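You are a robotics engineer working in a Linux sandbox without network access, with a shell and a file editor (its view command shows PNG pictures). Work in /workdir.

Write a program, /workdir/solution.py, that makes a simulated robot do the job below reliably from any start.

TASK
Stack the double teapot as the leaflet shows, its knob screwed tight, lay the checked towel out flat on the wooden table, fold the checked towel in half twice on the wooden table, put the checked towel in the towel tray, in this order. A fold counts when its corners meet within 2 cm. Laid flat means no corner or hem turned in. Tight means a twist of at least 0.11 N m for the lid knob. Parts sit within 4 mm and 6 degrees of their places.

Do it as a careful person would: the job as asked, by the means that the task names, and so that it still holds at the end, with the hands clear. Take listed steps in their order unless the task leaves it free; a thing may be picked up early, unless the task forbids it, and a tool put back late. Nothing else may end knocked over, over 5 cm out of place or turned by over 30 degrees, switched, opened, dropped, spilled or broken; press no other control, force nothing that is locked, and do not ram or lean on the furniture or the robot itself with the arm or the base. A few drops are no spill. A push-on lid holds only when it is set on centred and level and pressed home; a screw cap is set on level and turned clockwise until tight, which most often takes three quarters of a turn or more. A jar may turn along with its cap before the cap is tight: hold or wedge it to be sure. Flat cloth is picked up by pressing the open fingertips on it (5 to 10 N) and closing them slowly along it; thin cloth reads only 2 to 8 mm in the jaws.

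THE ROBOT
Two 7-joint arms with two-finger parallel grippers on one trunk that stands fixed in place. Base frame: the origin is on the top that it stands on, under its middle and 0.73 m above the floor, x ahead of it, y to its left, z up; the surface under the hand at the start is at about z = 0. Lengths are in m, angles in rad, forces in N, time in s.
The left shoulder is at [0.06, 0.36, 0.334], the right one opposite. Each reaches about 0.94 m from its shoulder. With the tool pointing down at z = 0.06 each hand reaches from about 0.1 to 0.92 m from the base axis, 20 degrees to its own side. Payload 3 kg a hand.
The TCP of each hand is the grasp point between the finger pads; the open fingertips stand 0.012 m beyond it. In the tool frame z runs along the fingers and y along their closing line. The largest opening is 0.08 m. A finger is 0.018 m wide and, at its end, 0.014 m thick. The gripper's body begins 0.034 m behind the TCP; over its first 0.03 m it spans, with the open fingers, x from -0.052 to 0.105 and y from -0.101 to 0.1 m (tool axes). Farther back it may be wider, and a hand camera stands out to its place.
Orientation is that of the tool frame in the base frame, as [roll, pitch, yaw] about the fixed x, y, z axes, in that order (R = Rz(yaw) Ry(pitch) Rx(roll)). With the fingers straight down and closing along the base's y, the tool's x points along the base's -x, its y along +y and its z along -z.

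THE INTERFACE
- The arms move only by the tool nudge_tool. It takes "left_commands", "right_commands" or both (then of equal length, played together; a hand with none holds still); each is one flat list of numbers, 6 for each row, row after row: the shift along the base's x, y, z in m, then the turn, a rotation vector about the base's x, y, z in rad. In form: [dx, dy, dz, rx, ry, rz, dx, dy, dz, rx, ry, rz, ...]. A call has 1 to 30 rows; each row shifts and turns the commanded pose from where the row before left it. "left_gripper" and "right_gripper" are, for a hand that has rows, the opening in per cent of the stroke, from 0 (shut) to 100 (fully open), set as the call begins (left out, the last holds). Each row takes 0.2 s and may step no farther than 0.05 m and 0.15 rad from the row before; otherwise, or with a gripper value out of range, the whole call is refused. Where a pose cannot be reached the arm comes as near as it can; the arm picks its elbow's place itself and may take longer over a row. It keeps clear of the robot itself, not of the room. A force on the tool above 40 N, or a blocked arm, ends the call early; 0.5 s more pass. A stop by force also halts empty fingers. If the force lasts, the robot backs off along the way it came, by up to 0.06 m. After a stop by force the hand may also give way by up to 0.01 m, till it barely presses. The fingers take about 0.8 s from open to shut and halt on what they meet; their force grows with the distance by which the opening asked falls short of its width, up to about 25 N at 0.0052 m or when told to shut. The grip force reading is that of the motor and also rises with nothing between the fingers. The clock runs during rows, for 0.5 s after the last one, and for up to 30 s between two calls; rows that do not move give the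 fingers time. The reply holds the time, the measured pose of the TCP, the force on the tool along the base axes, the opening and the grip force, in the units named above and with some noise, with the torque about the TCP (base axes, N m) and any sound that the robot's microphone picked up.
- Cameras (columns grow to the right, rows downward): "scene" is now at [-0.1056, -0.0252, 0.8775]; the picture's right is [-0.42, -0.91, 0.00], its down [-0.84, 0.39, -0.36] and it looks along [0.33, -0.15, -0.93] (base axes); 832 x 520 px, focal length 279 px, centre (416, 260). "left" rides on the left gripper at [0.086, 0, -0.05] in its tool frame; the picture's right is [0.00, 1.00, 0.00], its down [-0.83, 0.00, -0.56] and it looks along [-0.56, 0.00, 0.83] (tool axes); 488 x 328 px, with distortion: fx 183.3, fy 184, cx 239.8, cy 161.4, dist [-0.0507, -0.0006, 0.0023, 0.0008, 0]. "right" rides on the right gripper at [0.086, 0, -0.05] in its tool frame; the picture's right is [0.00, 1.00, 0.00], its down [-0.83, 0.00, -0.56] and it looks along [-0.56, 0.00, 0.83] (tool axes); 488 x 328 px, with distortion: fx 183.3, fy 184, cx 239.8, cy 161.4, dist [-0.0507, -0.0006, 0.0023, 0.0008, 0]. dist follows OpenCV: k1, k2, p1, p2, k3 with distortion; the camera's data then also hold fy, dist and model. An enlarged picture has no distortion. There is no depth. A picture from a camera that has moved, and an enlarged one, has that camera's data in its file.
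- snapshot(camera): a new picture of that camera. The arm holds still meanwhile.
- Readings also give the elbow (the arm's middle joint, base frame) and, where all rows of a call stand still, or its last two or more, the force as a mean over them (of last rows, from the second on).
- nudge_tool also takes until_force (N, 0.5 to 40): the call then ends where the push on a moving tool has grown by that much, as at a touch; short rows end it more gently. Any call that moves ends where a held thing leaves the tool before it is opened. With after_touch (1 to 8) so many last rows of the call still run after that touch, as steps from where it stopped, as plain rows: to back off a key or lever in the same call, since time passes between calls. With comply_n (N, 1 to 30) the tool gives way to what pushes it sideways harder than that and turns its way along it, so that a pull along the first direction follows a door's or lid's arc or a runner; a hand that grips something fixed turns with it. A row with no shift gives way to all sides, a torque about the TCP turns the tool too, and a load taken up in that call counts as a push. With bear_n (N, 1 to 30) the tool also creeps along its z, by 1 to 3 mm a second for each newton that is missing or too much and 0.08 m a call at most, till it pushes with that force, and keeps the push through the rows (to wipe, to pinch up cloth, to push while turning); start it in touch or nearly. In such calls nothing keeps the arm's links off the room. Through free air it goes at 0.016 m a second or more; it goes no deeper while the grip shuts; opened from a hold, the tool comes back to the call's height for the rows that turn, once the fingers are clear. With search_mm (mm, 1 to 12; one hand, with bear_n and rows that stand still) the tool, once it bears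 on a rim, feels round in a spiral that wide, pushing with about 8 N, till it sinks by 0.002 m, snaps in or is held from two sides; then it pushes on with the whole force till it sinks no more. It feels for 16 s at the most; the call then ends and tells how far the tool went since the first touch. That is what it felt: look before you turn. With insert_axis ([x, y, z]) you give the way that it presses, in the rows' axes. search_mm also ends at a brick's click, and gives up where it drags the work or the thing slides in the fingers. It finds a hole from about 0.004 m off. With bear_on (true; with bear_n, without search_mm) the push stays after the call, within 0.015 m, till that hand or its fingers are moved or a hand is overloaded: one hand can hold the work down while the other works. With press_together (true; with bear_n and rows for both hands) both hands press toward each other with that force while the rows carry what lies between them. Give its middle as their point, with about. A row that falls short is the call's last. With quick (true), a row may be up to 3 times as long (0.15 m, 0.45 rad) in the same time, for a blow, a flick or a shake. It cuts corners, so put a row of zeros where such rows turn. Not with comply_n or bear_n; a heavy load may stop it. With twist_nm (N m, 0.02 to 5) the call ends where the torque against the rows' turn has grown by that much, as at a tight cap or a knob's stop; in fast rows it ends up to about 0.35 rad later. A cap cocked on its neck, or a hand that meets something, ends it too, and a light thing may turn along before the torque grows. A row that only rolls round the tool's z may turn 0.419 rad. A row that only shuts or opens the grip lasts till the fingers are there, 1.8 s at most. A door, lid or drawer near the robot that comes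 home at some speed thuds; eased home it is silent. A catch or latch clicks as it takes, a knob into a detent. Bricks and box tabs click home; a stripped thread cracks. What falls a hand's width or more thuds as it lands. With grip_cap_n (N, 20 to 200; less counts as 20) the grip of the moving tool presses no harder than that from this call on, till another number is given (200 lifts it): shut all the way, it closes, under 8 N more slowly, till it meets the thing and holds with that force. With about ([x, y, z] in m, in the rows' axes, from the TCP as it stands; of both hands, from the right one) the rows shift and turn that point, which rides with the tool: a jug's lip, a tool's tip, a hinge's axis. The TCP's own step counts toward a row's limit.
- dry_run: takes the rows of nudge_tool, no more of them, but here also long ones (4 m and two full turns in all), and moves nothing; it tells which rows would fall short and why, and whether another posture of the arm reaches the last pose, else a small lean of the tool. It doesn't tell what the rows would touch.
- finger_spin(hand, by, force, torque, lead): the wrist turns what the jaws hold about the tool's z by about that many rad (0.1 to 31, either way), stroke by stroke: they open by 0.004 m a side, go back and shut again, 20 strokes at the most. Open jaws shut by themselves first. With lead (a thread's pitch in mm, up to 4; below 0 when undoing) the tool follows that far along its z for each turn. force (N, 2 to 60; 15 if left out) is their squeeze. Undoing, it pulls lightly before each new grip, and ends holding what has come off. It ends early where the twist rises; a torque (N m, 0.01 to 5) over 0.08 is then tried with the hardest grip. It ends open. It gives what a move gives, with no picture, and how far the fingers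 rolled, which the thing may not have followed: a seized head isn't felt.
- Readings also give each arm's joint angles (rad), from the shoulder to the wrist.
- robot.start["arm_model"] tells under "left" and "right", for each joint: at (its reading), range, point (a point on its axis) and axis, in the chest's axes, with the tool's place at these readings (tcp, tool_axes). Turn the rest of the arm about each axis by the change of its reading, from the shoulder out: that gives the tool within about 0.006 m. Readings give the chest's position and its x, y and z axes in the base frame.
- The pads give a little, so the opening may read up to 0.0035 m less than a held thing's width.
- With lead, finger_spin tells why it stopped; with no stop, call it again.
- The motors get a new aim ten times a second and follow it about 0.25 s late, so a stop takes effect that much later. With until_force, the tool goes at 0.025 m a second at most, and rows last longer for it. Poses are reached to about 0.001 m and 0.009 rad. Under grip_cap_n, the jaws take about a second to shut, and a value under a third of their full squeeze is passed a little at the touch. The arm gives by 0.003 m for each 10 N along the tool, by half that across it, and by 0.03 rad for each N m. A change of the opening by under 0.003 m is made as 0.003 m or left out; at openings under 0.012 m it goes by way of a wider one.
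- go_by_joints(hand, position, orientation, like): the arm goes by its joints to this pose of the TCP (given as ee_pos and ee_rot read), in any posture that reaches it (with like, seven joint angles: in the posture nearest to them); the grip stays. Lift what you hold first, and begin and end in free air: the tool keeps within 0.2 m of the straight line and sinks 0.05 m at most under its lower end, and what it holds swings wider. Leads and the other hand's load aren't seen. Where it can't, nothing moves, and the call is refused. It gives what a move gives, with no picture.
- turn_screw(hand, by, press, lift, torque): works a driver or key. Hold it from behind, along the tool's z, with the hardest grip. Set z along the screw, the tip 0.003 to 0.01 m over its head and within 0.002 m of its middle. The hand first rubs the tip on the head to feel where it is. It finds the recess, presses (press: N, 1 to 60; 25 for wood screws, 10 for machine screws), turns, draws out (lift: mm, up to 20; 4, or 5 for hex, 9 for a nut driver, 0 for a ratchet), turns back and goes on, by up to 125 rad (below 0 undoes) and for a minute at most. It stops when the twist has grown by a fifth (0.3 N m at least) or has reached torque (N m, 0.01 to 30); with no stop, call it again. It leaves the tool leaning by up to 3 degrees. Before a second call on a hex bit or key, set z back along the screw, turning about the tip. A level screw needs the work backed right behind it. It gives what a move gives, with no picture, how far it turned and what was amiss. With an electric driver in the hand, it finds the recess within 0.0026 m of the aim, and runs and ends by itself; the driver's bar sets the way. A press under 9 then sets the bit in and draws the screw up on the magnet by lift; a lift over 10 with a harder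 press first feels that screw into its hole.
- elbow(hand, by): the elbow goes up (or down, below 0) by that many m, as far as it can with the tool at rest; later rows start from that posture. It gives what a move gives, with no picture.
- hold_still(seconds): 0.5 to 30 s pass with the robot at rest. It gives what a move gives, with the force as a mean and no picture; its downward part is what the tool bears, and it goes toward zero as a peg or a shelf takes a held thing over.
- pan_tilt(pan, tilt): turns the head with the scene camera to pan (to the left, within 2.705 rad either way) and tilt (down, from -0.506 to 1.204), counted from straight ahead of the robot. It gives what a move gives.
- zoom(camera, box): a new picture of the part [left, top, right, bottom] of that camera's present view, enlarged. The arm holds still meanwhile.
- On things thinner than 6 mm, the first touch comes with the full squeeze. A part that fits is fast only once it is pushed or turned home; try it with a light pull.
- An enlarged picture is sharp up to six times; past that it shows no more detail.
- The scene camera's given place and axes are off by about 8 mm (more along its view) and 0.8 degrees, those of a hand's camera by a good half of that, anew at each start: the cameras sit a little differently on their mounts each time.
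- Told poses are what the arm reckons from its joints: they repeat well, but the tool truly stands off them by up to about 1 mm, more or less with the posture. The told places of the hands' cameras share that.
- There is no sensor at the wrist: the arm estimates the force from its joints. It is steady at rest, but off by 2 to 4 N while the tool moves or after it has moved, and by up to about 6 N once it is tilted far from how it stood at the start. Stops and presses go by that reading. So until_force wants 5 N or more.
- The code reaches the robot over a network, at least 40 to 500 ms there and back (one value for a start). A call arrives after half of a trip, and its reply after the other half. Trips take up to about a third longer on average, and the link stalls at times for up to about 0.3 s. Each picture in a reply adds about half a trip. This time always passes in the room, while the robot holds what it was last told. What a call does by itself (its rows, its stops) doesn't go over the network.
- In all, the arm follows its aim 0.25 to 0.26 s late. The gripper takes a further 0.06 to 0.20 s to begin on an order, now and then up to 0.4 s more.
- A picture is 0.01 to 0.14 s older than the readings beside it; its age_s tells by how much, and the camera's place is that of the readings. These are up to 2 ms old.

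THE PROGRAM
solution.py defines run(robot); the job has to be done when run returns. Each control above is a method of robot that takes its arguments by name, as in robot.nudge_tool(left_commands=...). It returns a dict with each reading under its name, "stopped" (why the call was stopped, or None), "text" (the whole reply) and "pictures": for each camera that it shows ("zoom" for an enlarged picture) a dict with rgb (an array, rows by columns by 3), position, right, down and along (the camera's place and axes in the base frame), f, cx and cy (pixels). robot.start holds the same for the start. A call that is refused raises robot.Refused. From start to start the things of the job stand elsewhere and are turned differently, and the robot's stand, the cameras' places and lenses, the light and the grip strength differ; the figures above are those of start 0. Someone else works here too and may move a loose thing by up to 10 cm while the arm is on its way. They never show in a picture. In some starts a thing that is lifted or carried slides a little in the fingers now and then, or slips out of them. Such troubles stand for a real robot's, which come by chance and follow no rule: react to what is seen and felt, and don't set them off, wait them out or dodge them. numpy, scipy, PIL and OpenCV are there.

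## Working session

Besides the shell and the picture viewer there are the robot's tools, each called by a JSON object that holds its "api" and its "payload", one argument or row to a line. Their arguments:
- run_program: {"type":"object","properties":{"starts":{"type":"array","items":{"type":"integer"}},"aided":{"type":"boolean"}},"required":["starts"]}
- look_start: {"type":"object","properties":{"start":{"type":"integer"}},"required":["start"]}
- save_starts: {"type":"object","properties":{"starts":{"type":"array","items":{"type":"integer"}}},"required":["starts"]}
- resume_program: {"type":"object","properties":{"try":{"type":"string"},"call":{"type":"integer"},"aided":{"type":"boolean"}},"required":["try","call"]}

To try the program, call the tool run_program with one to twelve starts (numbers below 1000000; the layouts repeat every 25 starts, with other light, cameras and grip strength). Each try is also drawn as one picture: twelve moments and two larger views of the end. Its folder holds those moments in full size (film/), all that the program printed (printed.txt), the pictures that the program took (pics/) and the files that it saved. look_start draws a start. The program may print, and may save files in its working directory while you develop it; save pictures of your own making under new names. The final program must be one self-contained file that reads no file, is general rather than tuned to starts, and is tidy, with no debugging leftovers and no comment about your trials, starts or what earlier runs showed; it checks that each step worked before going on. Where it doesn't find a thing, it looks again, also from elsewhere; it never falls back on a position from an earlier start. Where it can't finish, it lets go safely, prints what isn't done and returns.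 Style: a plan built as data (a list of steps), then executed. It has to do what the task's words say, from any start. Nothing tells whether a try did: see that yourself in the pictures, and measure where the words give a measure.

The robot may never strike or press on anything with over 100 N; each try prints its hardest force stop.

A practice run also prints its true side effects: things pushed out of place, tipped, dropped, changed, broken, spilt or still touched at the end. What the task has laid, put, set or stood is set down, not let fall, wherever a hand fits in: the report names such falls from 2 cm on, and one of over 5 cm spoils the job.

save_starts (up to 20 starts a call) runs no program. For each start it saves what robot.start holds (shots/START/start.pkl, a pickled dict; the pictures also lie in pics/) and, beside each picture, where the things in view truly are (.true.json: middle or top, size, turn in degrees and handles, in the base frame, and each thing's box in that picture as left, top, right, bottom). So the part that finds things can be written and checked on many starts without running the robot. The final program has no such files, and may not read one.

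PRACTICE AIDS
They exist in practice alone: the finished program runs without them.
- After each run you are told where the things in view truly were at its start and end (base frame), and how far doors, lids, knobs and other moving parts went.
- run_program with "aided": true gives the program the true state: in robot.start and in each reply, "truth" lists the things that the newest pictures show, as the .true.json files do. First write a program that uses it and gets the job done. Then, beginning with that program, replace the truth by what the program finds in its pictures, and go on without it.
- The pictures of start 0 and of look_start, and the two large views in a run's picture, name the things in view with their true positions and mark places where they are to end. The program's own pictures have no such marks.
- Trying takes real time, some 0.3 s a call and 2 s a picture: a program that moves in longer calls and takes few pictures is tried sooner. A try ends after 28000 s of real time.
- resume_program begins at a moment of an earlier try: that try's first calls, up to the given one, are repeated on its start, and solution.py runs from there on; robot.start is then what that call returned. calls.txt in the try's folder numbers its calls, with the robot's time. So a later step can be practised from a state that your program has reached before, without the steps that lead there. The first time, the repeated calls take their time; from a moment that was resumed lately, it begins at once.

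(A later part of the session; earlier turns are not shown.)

```bash
cd /workdir && cat src/a_geom.py src/b_arm.py src/g_scene.py src/k_outline.py
```

```text
import contextlib
import itertools
from collections import namedtuple

import cv2
import numpy as np
from scipy.ndimage import gaussian_filter1d, minimum_filter1d
from scipy.optimize import least_squares
from scipy.spatial import cKDTree
from scipy.spatial.transform import Rotation

# ---------------------------------------------------------------- geometry

UP = np.array([0.0, 0.0, 1.0])
Pose = namedtuple("Pose", "p R")
rad = np.radians


class Trouble(Exception):
    """A step did not work out and may be tried again."""


class Undone(Trouble):
    """What an earlier step achieved no longer holds."""


def norm(v):
    return np.linalg.norm(v, axis=-1)


def unit(v):
    v = np.asarray(v, float)
    return v / np.maximum(norm(v), 1e-12)[..., None]


def wrap(angle):
    return (angle + np.pi) % (2 * np.pi) - np.pi


def heading(angle):
    angle = np.asarray(angle, float)
    return np.stack([np.cos(angle), np.sin(angle), 0 * angle], -1)


def bearing(v):
    return np.arctan2(v[..., 1], v[..., 0])


def at_height(p, z):
    return np.array([p[0], p[1], z])


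def level(v):
    return unit(at_height(v, 0))


def leaning(direction, angle):
    return np.sin(angle) * direction - np.cos(angle) * UP


def turn(rotvec):
    return Rotation.from_rotvec(rotvec).as_matrix()


def turned(angle):
    return turn(UP * angle)


def rotvec(R):
    return Rotation.from_matrix(R).as_rotvec()


def angle_between(a, b):
    return np.arctan2(norm(np.cross(a, b)), np.dot(a, b))


def swing(a, b):
    """The least rotation that takes direction a to direction b."""
    return turn(unit(np.cross(a, b)) * angle_between(a, b))


def tool_rot(yaw, pointing=-UP):
    """Tool axes with the camera side toward yaw, leaned so that the fingers point as given."""
    c, s = np.cos(yaw), np.sin(yaw)
    return swing(-UP, pointing) @ np.array([[c, s, 0], [s, -c, 0], [0, 0, -1.0]])


def tool_yaw(R):
    return bearing(swing(R[:, 2], -UP) @ R[:, 0])


def compose(a, b):
    return Pose(a.p + a.R @ b.p, a.R @ b.R)


def inverse(a):
    return Pose(-a.R.T @ a.p, a.R.T)


def shifted(pose, by):
    return Pose(pose.p + by, pose.R)


def about(pose, pivot, R):
    """The pose turned about a point, with both the point and the turn given in its own frame."""
    return compose(pose, Pose(pivot - R @ pivot, R))


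def carry(pose, points):
    return pose.p + np.asarray(points) @ pose.R.T


# ---------------------------------------------------------------- arms

UPPER_ARM, FOREARM, WRIST_BACK, WRIST_SIDE = 0.3266, 0.3928, 0.207, 0.088
STROKE = 0.08


class Rig:
    """The robot with its latest readings."""

    def __init__(self, robot):
        self.robot = robot
        self.state = dict(robot.start)
        self.left, self.right = Arm(self, "left", rad(135)), Arm(self, "right", rad(225))

    def call(self, control, **arguments):
        reply = getattr(self.robot, control)(**arguments)
        self.state.update(reply)
        return reply

    def play(self, rows, gap=None, **options):
        """Plays rows, given by arm. Tells whether a stop that was asked for ended them."""
        count = len(next(iter(rows.values())))
        for part in np.array_split(np.arange(count), (count + 29) // 30):
            arguments = dict(options)
            for arm, own in rows.items():
                arguments[arm.name + "_commands"] = np.asarray(own, float)[part].ravel().tolist()
                if gap is not None:
                    arguments[arm.name + "_gripper"] = float(np.clip(100 * gap / STROKE, 0, 100))
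            stopped = self.call("nudge_tool", **arguments)["stopped"]
            if stopped and ("as was asked" in stopped or "by the amount" in stopped):
                return True
            if stopped:
                raise Trouble(stopped)
        return False

    def follow(self, paths, speed=0.22, **options):
        """Moves arms together through their poses, easing in and out at each."""
        rows = {arm: [] for arm in paths}
        last = {arm: arm.pose for arm in paths}
        for goals in zip(*paths.values()):
            legs = {arm: arm.leg(last[arm], goal) for arm, goal in zip(paths, goals)}
            for arm, own in paced(legs, speed).items():
                rows[arm] += own
            last = dict(zip(paths, goals))
        self.play(rows, **options)
        for arm, goal in last.items():
            if norm(arm.pose.p - goal.p) > 0.015:
                raise Trouble("the %s arm falls short" % arm.name)

    def allows(self, paths):
        """Asks the robot whether its arms could go through these poses."""
        rows = {arm.name + "_commands": np.ravel([row_between(a, b) for a, b in zip([arm.pose] + poses, poses)]).tolist()
                for arm, poses in paths.items()}
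        return not any("fall short" in key for key in self.robot.dry_run(**rows))


def row_between(a, b):
    return np.r_[b.p - a.p, rotvec(b.R @ a.R.T)]


def paced(legs, speed):
    """Rows for legs (functions from 0..1 to poses) that start and end slowly."""
    effort = 0.0
    for leg in legs.values():
        poses = [leg(u) for u in np.linspace(0, 1, 9)]
        steps = np.array([row_between(a, b) for a, b in zip(poses, poses[1:])])
        effort = max(effort, 8 * norm(steps[:, :3]).max() / (0.2 * speed), 8 * norm(steps[:, 3:]).max() / 0.14)
    for count in itertools.count(1):
        shares = np.minimum(0.5 * np.minimum(np.arange(1, count + 1), np.arange(count, 0, -1)), 1.0)
        if shares.sum() >= effort:
            break
    marks = np.r_[0, np.cumsum(shares) / shares.sum()]
    poses = {arm: [leg(u) for u in marks] for arm, leg in legs.items()}
    return {arm: [row_between(a, b) for a, b in zip(own, own[1:])] for arm, own in poses.items()}


class Arm:
    def __init__(self, rig, name, middle_yaw):
        self.rig, self.name, self.middle_yaw = rig, name, middle_yaw
        self.shoulder = np.array(rig.state["chest position"]) + rig.state["arm_model"][name]["point"][0]
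        self.mount, self.wood, self.load = np.zeros(6), None, None

    def reading(self, key):
        return np.array(self.rig.state[self.name + "_" + key], float)

    @property
    def pose(self):
        return Pose(self.reading("ee_pos"), Rotation.from_euler("xyz", self.reading("ee_rot")).as_matrix())

    @property
    def gap(self):
        return float(self.reading("finger_gap"))

    def azimuth(self, p):
        return bearing(p - self.shoulder)

    def radius(self, p):
        return norm((p - self.shoulder)[:2])

    def roll(self, pose):
        """How far the last joint stands from the middle of its range."""
        return wrap(tool_yaw(pose.R) - self.azimuth(pose.p) - self.middle_yaw)

    def joints(self, pose):
        """Elbow and wrist for a pose, and how far the wrist is from the shoulder."""
        outward = unit(np.cross(pose.R[:, 2], heading(self.azimuth(pose.p) - np.pi / 2))) * -1
        wrist = pose.p - WRIST_BACK * pose.R[:, 2] - WRIST_SIDE * outward
        span, along = norm(wrist - self.shoulder), unit(wrist - self.shoulder)
        run = min((UPPER_ARM ** 2 - FOREARM ** 2 + span ** 2) / (2 * span), UPPER_ARM)
        rise = np.sqrt(max(UPPER_ARM ** 2 - run ** 2, 0))
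        return self.shoulder + run * along + rise * unit(UP - along[2] * along), wrist, span

    def strain(self, pose):
        """1 where the arm would be stretched too far, -1 where it would be cramped or its elbow swing far back, else 0."""
        elbow, _, span = self.joints(pose)
        return int(span > 0.712) - int(span < 0.215 or (elbow - self.shoulder) @ heading(self.azimuth(pose.p)) < -0.165)

    def reaches(self, pose):
        return not self.strain(pose) and abs(self.roll(pose)) < rad(152)

    def leg(self, a, b):
        """The way between two poses: straight if short, else round the shoulder."""
        start, sweep = self.azimuth(a.p), wrap(self.azimuth(b.p) - self.azimuth(a.p))
        yaw, spin = tool_yaw(a.R), sweep + self.roll(b) - self.roll(a)
        near = min(self.radius(a.p), self.radius(b.p))
        curved = self.radius((a.p + b.p) / 2) < min(near, 0.36) - 0.01

        def pose_at(u):
            p = a.p + u * (b.p - a.p)
            if curved:
                reach = self.radius(a.p) + u * (self.radius(b.p) - self.radius(a.p))
                p = at_height(self.shoulder + reach * heading(start + u * sweep), p[2])
            return Pose(p, tool_rot(yaw + u * spin, unit((1 - u) * a.R[:, 2] + u * b.R[:, 2])))

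        return pose_at

    def go(self, *poses, **options):
        return self.rig.follow({self: poses}, **options)

    def nudge(self, by, count=1, spin=0.0, rest=0, **options):
        rows = [np.r_[np.asarray(by) / count, UP * spin / count]] * count + [np.zeros(6)] * rest
        return self.rig.play({self: rows}, **options)

    def set_gap(self, gap):
        self.nudge(0 * UP, gap=gap)
        return self.gap


# ---------------------------------------------------------------- what stands where, and ways round it

def box_distance(points, low, high):
    beyond = np.maximum(low - points, points - high)
    return norm(np.maximum(beyond, 0)) + np.minimum(beyond.max(-1), 0)


def segment_distance(points, a, b):
    share = np.clip((points - a) @ (b - a) / ((b - a) @ (b - a) + 1e-12), 0, 1)
    return norm(points - a - share[:, None] * (b - a))


def within_reach(arm, pose):
    """The pose, drawn toward the shoulder or pushed from it till the arm reaches it."""
    step = -0.008 * arm.strain(pose) * heading(arm.azimuth(pose.p))
    for _ in range(40):
        if not arm.strain(pose):
            break
        pose = shifted(pose, step)
    return pose


class Scene:
    """The robot and all that it knows of the table."""

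    def __init__(self, robot):
        self.rig = Rig(robot)
        self.left, self.right = self.arms = self.rig.left, self.rig.right
        self.table = self.board = self.leaflet = self.tray = self.towel = self.outline = None
        self.things, self.stacked = {}, [KETTLE]

    def obstacles(self, things=None, without=()):
        """Points on all that stands on the table."""
        things = self.things if things is None else things
        solids = [(pose, kind.solid) for kind, pose in things.items() if kind not in without]
        solids += [(self.leaflet, LEAFLET_SOLID), (self.tray, TRAY_RIM)]
        return np.vstack([-UP] + [carry(pose, points) for pose, points in solids if pose is not None])

    def off_board(self, points):
        """How far points are outside the board's outline."""
        if self.board is None:
            return np.ones(points.shape[:-1])
        return box_distance(carry(inverse(self.board), points)[..., :2], -BOARD_HALF, BOARD_HALF)

    def headroom(self, tool, gap):
        """How far the fingers, and the rest of the hand, are above table and board."""
        corners = carry(tool, np.array([box(*corner) for corner in hand_boxes(gap)]))
        heights = (corners[..., 2] - BOARD_TOP * (self.off_board(corners) < 0.003)).min(1)
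        return heights[:4].min(), heights[4:].min()

    def room(self, arm, tool, gap, points):
        """The least distance from the hand and the arm to the points."""
        elbow, wrist, _ = arm.joints(tool)
        knuckle = tool.p - WRIST_BACK * tool.R[:, 2]
        links = min(segment_distance(points, a, b).min() - radius
                    for a, b, radius in ((knuckle, wrist, 0.065), (wrist, elbow, 0.07), (elbow, arm.shoulder, 0.08)))
        local = carry(inverse(tool), points[norm(points - tool.p) < 0.25])
        hand = box_distance(local[:, None], *hand_boxes(gap).transpose(1, 0, 2)).min(initial=0.1)
        return min(links, hand, wrist[2] - 0.08, self.headroom(tool, gap)[1])

    def travel(self, arm, goal, **options):
        """Moves the arm to the goal by the lowest way that is clear, also for what it holds."""
        points, gap = self.obstacles(), max(arm.gap, options.get("gap", 0))
        tree, ways = cKDTree(points), []

        def room(tool):
            held = 1.0 if arm.load is None else tree.query(carry(compose(tool, arm.load.pose), arm.load.kind.solid))[0].min()
            return min(held, self.room(arm, tool, gap, points))

        start = arm.pose
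        ends = [(end.p, 0.7 * room(end) - 0.001) for end in (start, goal)]
        for height in (0, 0.12, 0.17, 0.22, 0.27, 0.32, 0.38):
            stops = [within_reach(arm, Pose(at_height(end.p, height), end.R)) for end in (start, goal) if height > end.p[2] + 0.01] + [goal]
            poses = [arm.leg(a, b)(u) for a, b in zip([start] + stops, stops)
                     for u in np.linspace(0, 1, 3 + int(norm(b.p - a.p) / 0.02 + abs(arm.roll(b) - arm.roll(a)) / 0.2))]
            slack = min(room(pose) - min([0.02] + [least + 0.15 * norm(pose.p - p) for p, least in ends]) for pose in poses)
            ways.append((slack, stops))
            if slack >= 0:
                break
        slack, stops = best(ways)[0]
        if slack < -0.012:
            raise Trouble("no clear way for the %s arm" % arm.name)
        arm.go(*stops, **options)


# ---------------------------------------------------------------- seeing the towel

LONG, SHORT = 0.392, 0.292
STEP = 0.002


class Outline:
    """The towel's border, anticlockwise in even steps, as far as a view shows it."""

    def __init__(self, table, view, middle, reach, cell=0.0015):
        axis = np.arange(-reach, reach, cell)
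        points = at_height(middle, 0.003) + np.stack(np.meshgrid(axis, axis, [0.0]), -1)[:, :, 0]
        checks = grown(view.paint("check", points), -0.002 / cell)
        cloth = view.paint("cloth", points) | view.paint("pale", points) & (points @ table.out < table.edge - 0.008)
        mask = cloth & grown(checks, 0.03 / cell)
        for cells in (-1, 3, -5, 3):
            mask = grown(mask, cells)
        mask = largest(mask)
        if mask.sum() * cell ** 2 < 0.001:
            raise Trouble("the towel is not in view")
        border = max(cv2.findContours(mask.astype(np.uint8), cv2.RETR_EXTERNAL, cv2.CHAIN_APPROX_NONE)[0], key=len)[::-1, 0]
        line = gaussian_filter1d(points[border[:, 1], border[:, 0]] * [1, 1, 0], 0.002 / cell, axis=0, mode="wrap")
        run = np.r_[0, np.cumsum(norm(np.diff(line, axis=0)))]
        picks = np.searchsorted(run, np.arange(0, run[-1], STEP))
        clear = grown(np.pad(view.sees(points)[1:-1, 1:-1], 1), -0.005 / cell)
        self.points, self.seen = line[picks], clear[border[picks, 1], border[picks, 0]]
        self.area, self.middle = cv2.contourArea(border) * cell ** 2, points[mask].mean(0) * [1, 1, 0]

    def between(self, first, last):
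        return np.roll(self.points, -first, 0)[:(last - first) % len(self.points)]

    def tip(self, index, near=4, far=20):
        """The corner near a point of the border: where the lines of its two legs, from near to far steps off, cross."""
        legs = [np.array_split(self.points[(index + side * np.arange(near, far)) % len(self.points)], 2) for side in (1, -1)]
        (a, u), (b, v) = [(np.vstack(leg).mean(0), unit(leg[1].mean(0) - leg[0].mean(0))) for leg in legs]
        crossing = np.cross(u, v)[2]
        return a + u * np.cross(b - a, v)[2] / crossing if crossing > 0.5 else self.points[index]

    def blunt(self, corner):
        """How much of a corner is missing."""
        return norm(self.points - self.tip(norm(self.points - corner).argmin(), 14, 40)).min()

    def farthest(self, direction):
        return int(np.where(self.seen, self.points @ direction, -np.inf).argmax())

    def corners(self):
        """Where the border turns sharply outward."""
        ahead, behind = (unit(np.roll(self.points, -side * 18, 0) - self.points) for side in (1, -1))
        angles = np.arctan2(np.cross(ahead, behind)[:, 2], (ahead * behind).sum(1)) % (2 * np.pi)
        return np.flatnonzero((angles == minimum_filter1d(angles, 36, mode="wrap")) & (angles < rad(118)) & self.seen)

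    def corner_near(self, point):
        tips = [self.tip(index) for index in self.corners()]
        if not tips or norm(tips - point).min() > 0.04:
            raise Trouble("a corner of the towel is not where it should be")
        return tips[norm(tips - point).argmin()]

    def hems(self):
        """The short sides that lie stretched out, each as its two corners in clockwise order."""
        for first, last in itertools.permutations(self.corners(), 2):
            ends, points = np.array([self.tip(last), self.tip(first)]), self.between(first, last)
            roughness = np.median(np.abs(np.cross(unit(ends[1] - ends[0]), points - ends[0])[:, 2]))
            if abs(norm(ends[1] - ends[0]) - SHORT) < 0.025 and roughness < 0.006:
                yield ends

    def quadrangle(self, along):
        """The four corners, anticlockwise from the one that lies back along the direction and to its right."""
        angle = rad(cv2.minAreaRect(self.points[:, :2].astype(np.float32))[2])
        angle = bearing(along) + wrap(4 * (angle - bearing(along))) / 4
        return np.array([self.tip(self.farthest(heading(angle + rad(45 + 90 * i)))) for i in (2, 3, 0, 1)])

    def flanks(self, point, axis):
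        """The border to the right and to the left of a point on the axis."""
        across = np.cross(axis, UP)
        offsets = (self.points[np.abs((self.points - point) @ axis) < 0.012] - point) @ across
        if not (offsets.size and offsets.min() < 0 < offsets.max()):
            raise Trouble("the towel is no longer where it was")
        return point + np.outer([np.median(offsets[offsets > 0]), np.median(offsets[offsets < 0])], across)

    def misfit(self, corners):
        """How far the border is from the figure with these corners, and the corners from the border."""
        sides = np.min([segment_distance(self.points, a, b) for a, b in zip(corners, np.roll(corners, 1, 0))], axis=0)
        return max(sides.max(), cKDTree(self.points).query(corners)[0].max())

    def still_lies(self, arm, point):
        """Whether the arm's camera shows cloth and bare table round the point where the outline has them."""
        spots = at_height(point, 0.003) + sheet([-0.07, -0.07, 0], [0.14, 0, 0], [0, 0.14, 0], 0.005)
        view, border = look(arm, spots), self.points[:, :2].astype(np.float32)
        spots = spots[view.sees(spots)]
        depths = np.array([cv2.pointPolygonTest(border, spot[:2].tolist(), True) for spot in spots])
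        bare = view.paint("wood", spots)
        return (bare & (depths > 0.008)).sum() + (view.paint("check", spots) & (depths < -0.022)).sum() < 28


def sides_of(corners):
    """The lengths of a quadrangle's sides, from its first corner on."""
    return norm(np.roll(corners, -1, 0) - corners)


def corner_in_view(scene, near, direction):
    """The corner of the towel that lies on the table toward the direction, as the right hand's camera sees it from where it is."""
    outline = Outline(scene.table, look(scene.right, at_height(near, 0.003) + box([-0.08, -0.08, 0], [0.08, 0.08, 0])), near, 0.09)
    return outline.corner_near(outline.points[outline.farthest(direction)])


def see_towel(scene, reach=0.25):
    """The towel's whole outline from above; also looks for it where it is not expected."""
    table = scene.table
    scene.travel(scene.left, PARKED, gap=STROKE)
    places = [scene.towel + a * table.along + b * table.out for a, b in ((0, 0), (-0.2, 0), (0.1, -0.15))]
    for height in (0.24 + reach / 2, 0.46, 0.46, 0.46):
        scene.travel(scene.right, overhead(scene, scene.towel, height), gap=STROKE)
        view = look_at_patch(scene, scene.towel, reach, reach)
        try:
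            outline = Outline(table, view, scene.towel, 1.4 * reach)
        except Trouble:
            places.append(places.pop(0))
            scene.towel, reach = places[0], 0.35
            continue
        scene.towel, reach = outline.middle, max(reach, 0.3)
        if outline.seen.all():
            table.measure_edge(view, outline.middle)
            return outline
    raise Trouble("the towel is not wholly in view")
```

```bash
cd /workdir && cat dev/x_sc.py dev/x_w.py dev/points.txt; cat mx; cat src/f_table.py; ls dev dev/src_* -d; ls runs | tail -5
```

```text
def stage(sc,label):
    if label in('closing','put') or label[:4]=='at e': return
    if label[:4] in('held','mid','lift','hung'): sc.right.rig.call('zoom',camera='right',box=[0,0,488,328]); C=truth()
    elif label=='free': C=truth(); log(label,spread(C),ts(C-C[2]*[1,1,0])); return
    else: C=tiny(sc,at=sc.right.pose.p*[1,1,0],r=0.2)
    log(label,spread(C),ts(C-sc.right.pose.p),'tcp',ts(sc.right.pose.p),'g%.1f c%d'%(1000*sc.right.gap,_N[0]))
def seen(sc,corner,b): log('corner',ts(corner),ts(b))
import json
_D={}
def rec(sc,label,**k):
    if 'checked towel' not in _TR: return
    T=sc.table; B=np.array([T.along,T.out,UP]).T; f=lambda p:np.round(1000*np.asarray(p)@B,1).tolist()
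    _D.setdefault(label,[]).append(dict(C=f(truth()),top=_TR['checked towel']['top_z'],l=f(sc.left.pose.p),r=f(sc.right.pose.p),g=[sc.left.gap,sc.right.gap],c=_N[0],t=sc.rig.state['t'],**{a:f(b) for a,b in k.items()})); json.dump(_D,open('data.json','w'))
def stage(sc,label):
    if label not in('held 2','hung','held 4','in','free'): return
    if label!='free': sc.right.rig.call('zoom',camera='right',box=[0,0,488,328])
    rec(sc,label)
def seen(sc,corner,b): sc.corner=corner; rec(sc,'seen',corner=corner,beyond=b)
_wrap('look_at_towel',lambda r,sc,*a:rec(sc,'look',quad=r))
def towel_only(robot,*more):
    sc=fake_scene(robot,min(_M,key=lambda n:9*(n%25!=which(robot))+n) if which(robot) in _M else None)
    carry_out(sc,[Step('lay',lay_flat,(),2),Step('fold once',fold_once,(),1),Step('fold again',fold_twice,(),1)]+[Step(f.__name__,f,(),1) for f in more])
    return sc
_lies=lies
def lies(sc,form):
    # loose teapot parts lie beside the towel only in towel-only runs
    if form is SPREAD or not LOOSE: return _lies(sc,form)
    m=Outline.misfit; Outline.misfit=lambda *a:0
    try: return _lies(sc,form)
    finally: Outline.misfit=m
LOOSE=True
095:6:29 095:1:48 095:13:29
100:31:299
108:31:329
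112:112:249 112:105:249 112:119:254 112:104:297
095:5:39 095:12:40
119:5:25 119:6:26
120:5:49
123:5:78
120:5:38
124:5:91
136:5:42 136:5:51
139:5:56
#!/bin/bash
cd /workdir; python dev/gen.py; ./mk dev/x_dbg.py dev/x_state.py dev/x_t.py "$@" dev/x_e.py
# ---------------------------------------------------------------- the table

CELL = 0.005
GRID = np.stack(np.meshgrid(np.arange(-0.15, 1.15, CELL), np.arange(-1.1, 0.6, CELL), [0.0]), -1)[:, :, 0]


def painted(views, colour, points=GRID):
    return np.any([view.paint(colour, points) for view in views], axis=0)


def largest(mask):
    _, labels, stats, _ = cv2.connectedComponentsWithStats(mask.astype(np.uint8))
    return labels == 1 + stats[1:, cv2.CC_STAT_AREA].argmax() if len(stats) > 1 else mask


def grown(mask, cells):
    """The mask grown by that many cells, or shrunk if they are below 0."""
    return (cv2.dilate if cells > 0 else cv2.erode)(mask.astype(np.uint8), disc(abs(cells))) > 0


def filled(mask):
    return cv2.fillConvexPoly(np.zeros(mask.shape, np.uint8), cv2.convexHull(cv2.findNonZero(mask.astype(np.uint8))), 1) > 0


class Table:
    """Its top as far as it was seen, with the directions out (to the front edge) and along (to the right)."""

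    def __init__(self, views):
        self.bare = largest(grown(grown(painted(views, "wood"), -1), 1))
        if self.bare.sum() * CELL ** 2 < 0.1:
            raise Trouble("the table is not in view")
        self.top = filled(self.bare)
        rim = GRID[self.bare & grown(~self.bare & painted(views, "cool") & ~grown(self.top, -5), 2)]
        angles = rad(np.arange(-20, 66, 0.5))
        depths = rim @ heading(angles).T
        limits = np.percentile(depths, 95, axis=0)
        index = np.exp(-np.abs(depths - limits) / 0.012).sum(0).argmax()
        self.facing, self.edge = angles[index], np.median(depths[depths[:, index] > limits[index] - 0.025, index]) - CELL / 2
        self.out, self.along = heading(self.facing), heading(self.facing - np.pi / 2)

    def at_edge(self, point, beyond=0.0):
        return point + (self.edge + beyond - point @ self.out) * self.out

    def measure_edge(self, view, point):
        """Measures the edge more finely to either side of the point, if the view shows it there."""
        steps, found = np.arange(-0.025, 0.025, 0.0005), []
        for side in (-1, 1):
            points = self.at_edge(point) + side * np.arange(0.11, 0.19, 0.005)[:, None, None] * self.along + steps[:, None] * self.out
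            wood = view.paint("wood", points)
            clear = view.sees(points).all(1) & wood[:, :5].all(1) & ~wood[:, -5:].any(1)
            if clear.sum() > 3:
                found.append(np.median(steps[wood[clear].sum(1)]))
        self.edge += np.mean(found or 0)

    def spots(self, middle, reach, every=1):
        points = GRID[::every, ::every][grown(self.top, 2)[::every, ::every]]
        return points[norm((points - middle)[:, :2]) < reach]


def find_tray(views):
    """The tray's pose, with y along its length, or None unless all of it is in view."""
    points = GRID[largest(grown(grown(painted(views, "yellow", GRID + UP * TRAY_TOP), -1), 1))]
    if len(points) < 100:
        return None
    middle, size, angle = cv2.minAreaRect(points[:, :2].astype(np.float32))
    if np.abs(np.sort(size) - 2 * TRAY_HALF).max() > 0.025:
        return None
    return Pose(at_height(middle, 0), turned(rad(angle) + (size[0] > size[1]) * np.pi / 2))


dev
dev/src_ctx14
dev/src_ctx15m
148_start3
148_start5
148_start6
148_start9
149_start5
```

```bash
cd /workdir && grep -n "def fold_twice" -A28 -r dev/src_*/m_towel.py | grep -v "^--" | sed 's/^dev\///' | head -150; ls -d */ | head
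```

```text
src_ctx14/m_towel.py:148:def fold_twice(scene):
src_ctx14/m_towel.py-149-    """Takes the doubled towel's end, draws it clear of the teapot and lays it over on the other end."""
src_ctx14/m_towel.py-150-    table, arms, left, right = scene.table, scene.arms, scene.left, scene.right
src_ctx14/m_towel.py-151-    corners = expect(scene, HALVED)
src_ctx14/m_towel.py-152-    way, across = level(corners[1] - corners[0]), level(corners[3] - corners[0])
src_ctx14/m_towel.py-153-    outward = np.cross(UP, across)
src_ctx14/m_towel.py-154-    scoop(scene, END_SCOOP, {left: scoop_grip(END_SCOOP, corners[3] - 0.016 * across, outward, across, -rad(12)),
src_ctx14/m_towel.py-155-                             right: scoop_grip(END_SCOOP, corners[0] + 0.016 * across, outward, -across)}, outward)
src_ctx14/m_towel.py-156-    leans = {left: grip_at(0 * UP, across, -rad(21)).R, right: grip_at(0 * UP, -across).R}
src_ctx14/m_towel.py-157-    scene.rig.follow({arm: [Pose(at_height(arm.pose.p, 0.06), R)] for arm, R in leans.items()}, speed=0.06)
src_ctx14/m_towel.py-158-    hold = Hold(scene, arms, -outward)
src_ctx14/m_towel.py-159-    drag = max(corners[1] @ table.along + TUNE["room"] - lane_ends(scene)[1], 0.0)
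src_ctx14/m_towel.py-160-    start, mirrored = at_height(hold.middle - drag * way, 0.06), 2 * (hold.way @ way) * way - hold.way
src_ctx14/m_towel.py-161-    hold.move((start, hold.way), (at_height(start + 0.11 * way, 0.12), way), speed=0.08)
src_ctx14/m_towel.py-162-    corner = corner_in_view(right, corners[1] - (drag + 0.005) * way)
src_ctx14/m_towel.py-163-    seen(scene, corner)
src_ctx14/m_towel.py-164-    aside = np.cross(UP, way)
src_ctx14/m_towel.py-165-    end = at_height(corner - TUNE["short"] * way + TUNE["inset"] * aside - hold.poses(0 * UP, mirrored)[right].p, TUNE["z"])
src_ctx14/m_towel.py-166-    hold.move((end - 0.03 * way + 0.035 * UP, mirrored), speed=0.08)
src_ctx14/m_towel.py-167-    hold.move((end, mirrored), speed=0.04)
src_ctx14/m_towel.py-168-    stage(scene, "end")
src_ctx14/m_towel.py-169-    unroll(scene, arms, way)
src_ctx14/m_towel.py-170-    scene.towel = at_height(end + 0.01 * way, 0)
src_ctx14/m_towel.py-171-    confirm(scene, QUARTERED)
src_ctx14/m_towel.py-172-
src_ctx14/m_towel.py-173-
src_ctx14/m_towel.py-174-def look_at_tray(scene, along=0.12, out=0.03):
src_ctx14/m_towel.py-175-    table = scene.table
src_ctx14/m_towel.py-176-    expected = in_lane(scene, 0.2, 0) - 0.31 * table.along if scene.tray is None else scene.tray.p
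src_ctx15m/m_towel.py:189:def fold_twice(scene):
src_ctx15m/m_towel.py-190-    """Hangs the doubled towel from one end, lays the other end down at the table's edge and brings the held one over on it."""
src_ctx15m/m_towel.py-191-    table, arm, out = scene.table, scene.right, scene.table.out
src_ctx15m/m_towel.py-192-    ends = jut_out(scene, HALVED, 2)
src_ctx15m/m_towel.py-193-    tips = take_overhang(scene, ends[0] + WING * unit(ends[1] - ends[0]), 2)
src_ctx15m/m_towel.py-194-    beyond = turned(np.pi) @ (ends[0] - tips) + 2 * ((ends[0] - tips) @ out) * out
src_ctx15m/m_towel.py-195-
src_ctx15m/m_towel.py-196-    def stop(back, height):
src_ctx15m/m_towel.py-197-        return at_height(tips - back * out, height), out, 0
src_ctx15m/m_towel.py-198-
src_ctx15m/m_towel.py-199-    hang(scene, tips, 0.42, -0.04)
src_ctx15m/m_towel.py-200-    tow(arm, stop(-0.04, 0.345), stop(0.06, 0.34), stop(0.285, 0.2), stop(0.23, 0.165))
src_ctx15m/m_towel.py-201-    stage(scene, "half")
src_ctx15m/m_towel.py-202-    corner = corner_in_view(scene, tips + beyond - 0.06 * out, out - table.along)
src_ctx15m/m_towel.py-203-    seen(scene, corner, beyond)
src_ctx15m/m_towel.py-204-    end = at_height(corner - beyond - 0.015 * out - 0.006 * table.along, 0.014)
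src_ctx15m/m_towel.py-205-    tow(arm, (end - 0.042 * out + 0.046 * UP, out, 6))
src_ctx15m/m_towel.py-206-    tow(arm, (end - 0.012 * out + 0.016 * UP, out, 6), (end, out, 6), speed=0.04)
src_ctx15m/m_towel.py-207-    stage(scene, "end")
src_ctx15m/m_towel.py-208-    let_fall_forward(scene, out)
src_ctx15m/m_towel.py-209-    scene.towel = at_height(end - 0.08 * out, 0)
src_ctx15m/m_towel.py-210-    confirm(scene, QUARTERED)
src_ctx15m/m_towel.py-211-
src_ctx15m/m_towel.py-212-
src_ctx15m/m_towel.py-213-def look_at_tray(scene, along=0.12, out=0.03):
src_ctx15m/m_towel.py-214-    table = scene.table
src_ctx15m/m_towel.py-215-    expected = in_lane(scene, 0.2, 0) - 0.31 * table.along if scene.tray is None else scene.tray.p
src_ctx15m/m_towel.py-216-    scene.travel(scene.left, PARKED, gap=STROKE)
src_ctx15m/m_towel.py-217-    scene.travel(scene.right, overhead(scene, expected + along * table.along + out * table.out, 0.42), gap=STROKE)
__pycache__/
dev/
pics/
runs/
shots/
src/
start0/
```

```bash
cd /workdir && ls runs/124_start5 runs/123_start5 | head -30; grep -n "def fold_twice" -A32 runs/124_start5/solution.py 2>/dev/null | head -80; cat dev/x_t.py | head -80
```

```text
runs/123_start5:
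calls.txt
film
film.png
joints.txt
log.txt
pics
printed.txt
solution.py

runs/124_start5:
calls.txt
film
film.png
joints.txt
log.txt
pics
printed.txt
solution.py
1790:def fold_twice(scene):
1791-    """Takes the doubled towel's end, draws it clear of the teapot and lays it over on the other end."""
1792-    table, arms, left, right = scene.table, scene.arms, scene.left, scene.right
1793-    corners = expect(scene, HALVED)
1794-    way, across = level(corners[1] - corners[0]), level(corners[3] - corners[0])
1795-    outward = np.cross(UP, across)
1796-    scoop(scene, END_SCOOP, {left: scoop_grip(END_SCOOP, corners[3] - 0.016 * across, outward, across, -rad(12)),
1797-                             right: scoop_grip(END_SCOOP, corners[0] + 0.016 * across, outward, -across)}, outward)
1798-    leans = {left: grip_at(0 * UP, across, -rad(21)).R, right: grip_at(0 * UP, -across).R}
1799-    scene.rig.follow({arm: [Pose(at_height(arm.pose.p, 0.06), R)] for arm, R in leans.items()}, speed=0.06)
1800-    hold = Hold(scene, arms, -outward)
1801-    drag = max(corners[1] @ table.along + TUNE["room"] - lane_ends(scene)[1], 0.0)
1802-    start, mirrored = at_height(hold.middle - drag * way, 0.06), 2 * (hold.way @ way) * way - hold.way
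1803-    hold.move((start, hold.way), (at_height(start + 0.11 * way, 0.12), way), speed=0.08)
1804-    corner = corner_in_view(right, corners[1] - (drag + 0.005) * way)
1805-    seen(scene, corner)
1806-    aside = np.cross(UP, way)
1807-    end = at_height(corner - TUNE["short"] * way + TUNE["inset"] * aside - hold.poses(0 * UP, mirrored)[right].p, TUNE["z"])
1808-    hold.move((end - 0.03 * way + 0.035 * UP, mirrored), speed=0.08)
1809-    hold.move((end, mirrored), speed=0.04)
1810-    stage(scene, "end")
1811-    unroll(scene, arms, way)
1812-    scene.towel = at_height(end + 0.01 * way, 0)
1813-    confirm(scene, QUARTERED)
1814-
1815-
1816-def look_at_tray(scene, along=0.12, out=0.03):
1817-    table = scene.table
1818-    expected = in_lane(scene, 0.2, 0) - 0.31 * table.along if scene.tray is None else scene.tray.p
1819-    scene.travel(scene.left, PARKED, gap=STROKE)
1820-    scene.travel(scene.right, overhead(scene, expected + along * table.along + out * table.out, 0.42), gap=STROKE)
1821-    return look_at_patch(scene, expected, 0.26, 0.26)
1822-
# ---- towel harness
_L={0: [0.5923, 0.0338, 0.3231], 1: [0.6083, -0.0785, 0.3212], 2: [0.4851, -0.0084, 0.3271], 3: [0.6003, -0.0188, 0.306], 4: [0.6047, 0.0371, 0.3303], 5: [0.4834, -0.0389, 0.3798], 6: [0.6394, 0.0254, 0.3905], 7: [0.5347, 0.0123, 0.3251], 8: [0.5367, -0.0232, 0.3087], 9: [0.5669, 0.0525, 0.3565], 10: [0.557, -0.0549, 0.3454], 11: [0.5328, 0.0478, 0.3874], 12: [0.5755, 0.0202, 0.2984], 13: [0.6123, 0.01, 0.343], 14: [0.4835, -0.0402, 0.3624], 15: [0.6558, 0.0258, 0.3743], 16: [0.6169, -0.0519, 0.2944], 17: [0.5571, -0.0508, 0.3551], 18: [0.5583, -0.0457, 0.3456], 19: [0.5971, -0.0014, 0.3179], 20: [0.5279, -0.0221, 0.2838], 21: [0.4845, 0.0264, 0.3851], 22: [0.5513, -0.0948, 0.3177], 23: [0.4846, 0.0174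, 0.3115], 24: [0.5566, -0.0557, 0.3205]}
def which(robot): return min(_L,key=lambda s:np.linalg.norm(np.array(_L[s])-robot.start['left_ee_pos']))
def ts(p):
    T=_S[0].table; return str(np.round(np.asarray(p)@np.array([T.along,T.out,UP]).T*1000).astype(int).tolist()).replace(' ','')
def truth(): return np.array(_TR['checked towel']['own_corners'])
def spread(C): return int(1000*max(norm(a-b) for a in C for b in C))
def _look(r,sc,*a):
    m='%.4f %s mis %.0f c%d'%(sc.outline.area,np.round(1000*sides_of(r)).astype(int),1000*sc.outline.misfit(r),_N[0])
    if 'checked towel' in _TR:
        C=truth(); A=sc.outline.area
        if A>0.09: m+=' open %s top %s z %s'%(_TR['checked towel']['lies_open'],_TR['checked towel']['top_z'],(1000*C[[0,3],2]).astype(int))
        elif norm(C[0]-C[3])<0.08 and norm(C[0]-C[1])>0.3: m+=' F1 %s %s e%.0f'%(ts(C[0]-C[3]),ts(C[1]-C[2]),1000*sc.table.edge)
        elif spread(C)<250: m+=' F2 %d %s z%.0f'%(spread(C),ts(C-C[2]*[1,1,0]),1000*_TR['checked towel']['top_z'])
    if sc.outline.area>0.075 or 'F' in m or sc.outline.area<0.05: log('  see',m)
_wrap('look_at_towel',_look)
_wrap('pinch',lambda r,sc,g,*a:log('  pinch',*['%s %.1f %s'%(a.name[0],1000*a.gap,a.noted) for a in g]))
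def note(g):
    for a in g: a.noted='(F%.0f z%.1f)'%(a.reading('wrist_force')[2],1000*(a.pose.p[2]-g[a].p[2]))
_wrap('slide',lambda r,sc,p,*a:log('  slide',ts(p[-1].p-p[0].p)))
def peek(a): a.rig.call('zoom',camera=a.name,box=[120,110,360,271])
def quick_survey(sc):
    PARTS.clear(); survey(sc); T=sc.table
    if 0: log('edge err %.0f facing %.1f'%(1000*(T.edge-np.array(_TR['wooden table']['top'])@T.out-0.395),np.degrees(T.facing)+90-_TR['wooden table']['yaw']),'tray',sc.tray is not None and ts(sc.tray.p-at_height(_TR['towel tray'].get('top',_TR['towel tray'].get('centre')),0)),'leaflet',sc.leaflet is not None)
    sc.right.go(within_reach(sc.right,Pose(at_height(sc.right.pose.p,0.3),sc.right.pose.R))); sc.things=finished_stack(sc)
def fake_scene(robot,n=None):
    """scene from the truth of start n (< 25); calibrates the camera unless an earlier run did"""
    n=which(robot) if n is None else n; w=_W[n%25]; sc=Scene(robot); sc.n=n; P=lambda k,z=0,a=0:Pose(at_height(w[k],z),turned(rad(w[k][2]+a)))
    tb=sc.table=Table.__new__(Table); f=rad(w['table'][2]-90); tb.facing=f; tb.out,tb.along=heading(f),heading(f-np.pi/2); tb.edge=P('table').p@tb.out+0.402
    sc.board=P('board',0,-90); l=P('leaflet',0,-90); sc.leaflet=shifted(l,l.R@[0.0965,0,0]); sc.tray=P('tray'); k=P('kettle',BOARD_TOP); sc.things[KETTLE]=shifted(k,0.0017*k.R[:,0])
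    if n in _M: sc.right.mount,sc.right.wood=np.array(_M[n][0]),np.array(_M[n][1])
    else:
        sc.travel(sc.left,PARKED,gap=STROKE); sc.travel(sc.right,overhead(sc,in_lane(sc,0.25,0)),gap=STROKE); look(sc.right); calibrate(sc)
        __import__('json').dump([sc.right.mount.tolist(),sc.right.wood.tolist()],open('mount.json','w'))
        sc.right.go(within_reach(sc.right,Pose(at_height(sc.right.pose.p,0.3),sc.right.pose.R)))
    for kind in HANDLING: sc.things[kind]=seat_of(kind,sc.things)
    sc.towel=in_lane(sc,0.2,0); return sc
def tiny(sc,at=None,r=0.2):
    P=getattr(sc,'cam',None) or sc.rig.call('snapshot',camera='scene')['pictures']['scene']; sc.cam=P
    d=(sc.towel if at is None else at)-np.array(P['position']); z=d@P['along']; u=P['f']*(d@P['right'])/z+P['cx']; v=P['f']*(d@P['down'])/z+P['cy']; r=P['f']*r/z
    sc.rig.call('zoom',camera='scene',box=[int(x) for x in (max(u-1.6*r,0),max(v-r,0),u+1.6*r,v+r)]); return truth()
def resumed(robot,back=0.14):
    n,name=_R[min(_R,key=lambda t:abs(t-robot.start['t']))]; sc=fake_scene(robot,n); sc.towel=in_lane(sc,back,0); log('from',name); return sc
def state(sc,label,arm=None):
    C=tiny(sc,r=0.16); o=getattr(sc,'origin',None)
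    if o is None: o=sc.origin=C[0]*[1,1,0]
    log('  ',label,spread(C),ts(C-o)); return C
def packet(robot,n):
    sc=fake_scene(robot,n); sc.towel=in_lane(sc,0.14,0); return sc
def shove(sc,arm,start,way,steps,gap,cam=None,label='push',z=0.0005):
    cam=way if cam is None else cam
    grip=max((grip_at(start,cam*s) for s in (1,-1)),key=lambda g:-abs(arm.roll(g)))
    sc.travel(arm,shifted(grip,UP*0.03),gap=gap); press_on(arm,grip,0); arm.nudge(UP*z,1)
    for d in steps:
        persist(arm.go,shifted(arm.pose,way*d),speed=0.03); state(sc,label)
    peek(arm)
    arm.go(shifted(arm.pose,-way*0.008),within_reach(arm,shifted(arm.pose,UP*0.05-way*0.008)),speed=0.1)
def rel(sc,label,o=None):
    C=tiny(sc,r=0.2); log('  ',label,ts(C-(sc.right.pose.p*[1,1,0] if o is None else o))); return C
def seen(sc,corner):
    sc.corner=corner
    if 'checked towel' in _TR: C=truth(); log('  corner',ts(C[2:]-corner),'held',ts(C[:2]-sc.right.pose.p))
def stage(sc,label):
    if label not in STAGES: return
    sc.right.rig.call('zoom',camera='right',box=[0,30,488,358-30]) if label in('held','up','down','free') else peek(sc.right)
    if 'checked towel' in _TR: C=truth(); o=getattr(sc,'corner',C[2]*[1,1,0]); log('  ',label,spread(C),ts(C-o),'tcp',ts(min(sc.arms,key=lambda a:norm(a.pose.p-o)).pose.p-o))
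def probe(sc,label):
    if not getattr(sc,'probing',0): return
    sc.right.rig.call('zoom',camera='right',box=[60,70,420,312]); C=truth()
    log('  ',label,ts(C-sc.base),'F%.0f z%.1f'%(sc.right.reading('wrist_force')[2],1000*(sc.right.pose.p[2]-TIPS)))
STAGES=('held',)
```

```bash
cd /workdir && tail -45 runs/124_start5/solution.py; cat runs/124_start5/log.txt | cut -c1-260 | tail -30
```

```text
    sc.right.rig.call('zoom',camera='right',box=[60,70,420,312]); C=truth()
    log('  ',label,ts(C-sc.base),'F%.0f z%.1f'%(sc.right.reading('wrist_force')[2],1000*(sc.right.pose.p[2]-TIPS)))
STAGES=('held',)
def shot(sc,label,r=0.26):
    C=tiny(sc,r=r); log(label,ts(C),'j',np.round(sc.right.reading('joint angles'),1)); return C
def section(sc,p,axis):
    side=np.cross(axis,UP); q=sc.outline.points[np.abs((sc.outline.points-p)@axis)<0.02]; u=(q-p)@side
    return p+side*(u[u>0.03].mean()+u[u<-0.03].mean())/2
def fold_long(sc,inset=0.08):
    T=sc.table; c=expect(sc,SPREAD); near,far=c[:2].mean(0),c[2:].mean(0); ax=level(far-near)
    p=section(sc,near+inset*ax,ax); log('section',ts(p-near-inset*ax),ts(c))
    grips={sc.left:grip_at(far-0.014*ax,ax),sc.right:grip_at(p,-ax,rad(10))}
    approach(sc,grips); pinch(sc,grips,0.0015)
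    hold=Hold(sc,sc.arms,np.cross(UP,ax)); back=0.015+(far-hold.middle)@ax
    hold.move((at_height(hold.middle+0.02*T.out,0.17),hold.way),speed=0.1); shot(sc,'up')
    hold.drape(in_lane(sc,back,0.025)-0.06*T.along,-T.along,SHORT/2,20,0.04)
    let_lie(sc,sc.arms,PINCH); sc.towel=in_lane(sc,0.21,0)
    c=look_at_towel(sc); C=truth(); log('F1',np.round(1000*sides_of(c)),ts(c),ts(C),ts(C[0]-C[3]),ts(C[1]-C[2]),'c%d'%_N[0])
def pairs(sc,label,pic=True):
    if pic: sc.right.rig.call('zoom',camera='right',box=[0,0,488,328])
    C=truth(); log(label,spread(C),ts(C[0]-C[3]),ts(C[1]-C[2]),'c0',ts(C[0]),'c1',ts(C[1]),'tcp',ts(sc.right.pose.p),'g%.1f j%s c%d'%(1000*sc.right.gap,np.round(sc.right.reading('joint angles')[4:],1),_N[0])); return C
def pat(sc,p,cam,gap,layers=2):
    a=sc.right; g=grip_at(p,cam); sc.travel(a,shifted(g,UP*0.03),gap=gap); press_on(a,g,layers); a.go(shifted(a.pose,0.03*UP),speed=0.1)
def to_edge(sc,c,over=0.034):
    T=sc.table; ax=level(c[2]+c[3]-c[0]-c[1]); far=c[2:].mean(0)
    g=grip_at(far-0.1*ax,T.along); R=swing(ax,T.out); goal=far+(T.edge+over-far@T.out)*T.out
    slide(sc,sc.right,[g,Pose(goal+R@(g.p-far),R@g.R)]); return goal
def edge_grip(sc,far,lean=33,gap=0.056):
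    T=sc.table; a=sc.right; th=rad(lean); pointing=leaning(-T.out,th); n=T.out*np.cos(th)-UP*np.sin(th)
    P=at_height(far+(T.edge+0.003-far@T.out)*T.out,0.006); g=Pose(P-TIPS*pointing+gap/2*n,tool_rot(bearing(T.along),pointing))
    sc.travel(a,shifted(g,0.055*UP),gap=gap); a.go(g,speed=0.06); pairs(sc,'at edge')
    move_one_finger(sc,[a],np.r_[np.linspace(gap,0.013,6),0],n); sc.rig.play({a:[np.zeros(6)]}); pairs(sc,'gripped')
def lean_to(sc,s,z,lean,t=None):
    T=sc.table; a=sc.right; t=a.pose.p@T.along if t is None else t; pointing=leaning(T.out,rad(lean))
    return Pose(t*T.along+s*T.out+z*UP-TIPS*pointing,tool_rot(bearing(T.along),pointing))
def corners4(sc,label):
    sc.right.rig.call('zoom',camera='right',box=[0,0,488,328]); C=truth(); o=C[2]*[1,1,0]
    log(label,spread(C),ts(C-o),'c2',ts(o),'tip',ts(sc.right.pose.p+TIPS*sc.right.pose.R[:,2]-o),'top',_TR['checked towel']['top_z'],'j%s c%d'%(np.round(sc.right.reading('joint angles')[4:],1),_N[0]))
def run(robot):
    sc=resumed(robot,0.21); T=sc.table; a=sc.right; corners4(sc,'start'); s0=truth()[1:3].mean(0)@T.out
    a.go(lean_to(sc,s0+0.04,0.03,8),speed=0.05); corners4(sc,'low')
    a.go(lean_to(sc,s0+0.028,0.014,8),speed=0.04); corners4(sc,'end')
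    a.nudge(-T.out*0.024+UP*0.004,3,gap=0.05,rest=1); corners4(sc,'open')
    a.go(shifted(a.pose,0.05*UP),speed=0.06); corners4(sc,'lifted')
    sc.towel=in_lane(sc,0.15,0); c=look_at_towel(sc); corners4(sc,'free')
157 from 123:5:78
157 start 101 [[-13,71,73],[-14,6,1],[0,0,1],[-4,72,69]] c2 [407,153,0] tip [-81,75,61] top 0.088 j[-0.6  0.1 -1.2] c1
160 low 53 [[-13,33,41],[-14,6,1],[0,0,1],[-5,35,38]] c2 [407,153,0] tip [-81,44,29] top 0.056 j[-0.9  0.  -1. ] c3
162 end 32 [[-13,18,25],[-13,6,1],[0,0,1],[-4,21,23]] c2 [406,153,0] tip [-80,31,14] top 0.047 j[-1.  -0.1 -0.8] c5
164 open 17 [[-11,11,7],[-13,6,1],[0,0,1],[-4,13,8]] c2 [406,153,0] tip [-80,7,18] top 0.028 j[-1.  -0.1 -0.8] c7
167 lifted 17 [[-11,11,7],[-13,6,1],[0,0,1],[-4,13,8]] c2 [406,153,0] tip [-80,7,68] top 0.028 j[-0.6  0.  -1.2] c9
172   see 0.0320 [148 198 167 208] mis 8 c12 F2 17 [[-4,4,7],[-6,-1,1],[7,-8,1],[4,6,8]] z28
172 free 17 [[-11,11,7],[-13,6,1],[0,0,1],[-4,13,8]] c2 [406,153,0] tip [-75,69,353] top 0.028 j[ 0.4  1.4 -0.4] c13
```

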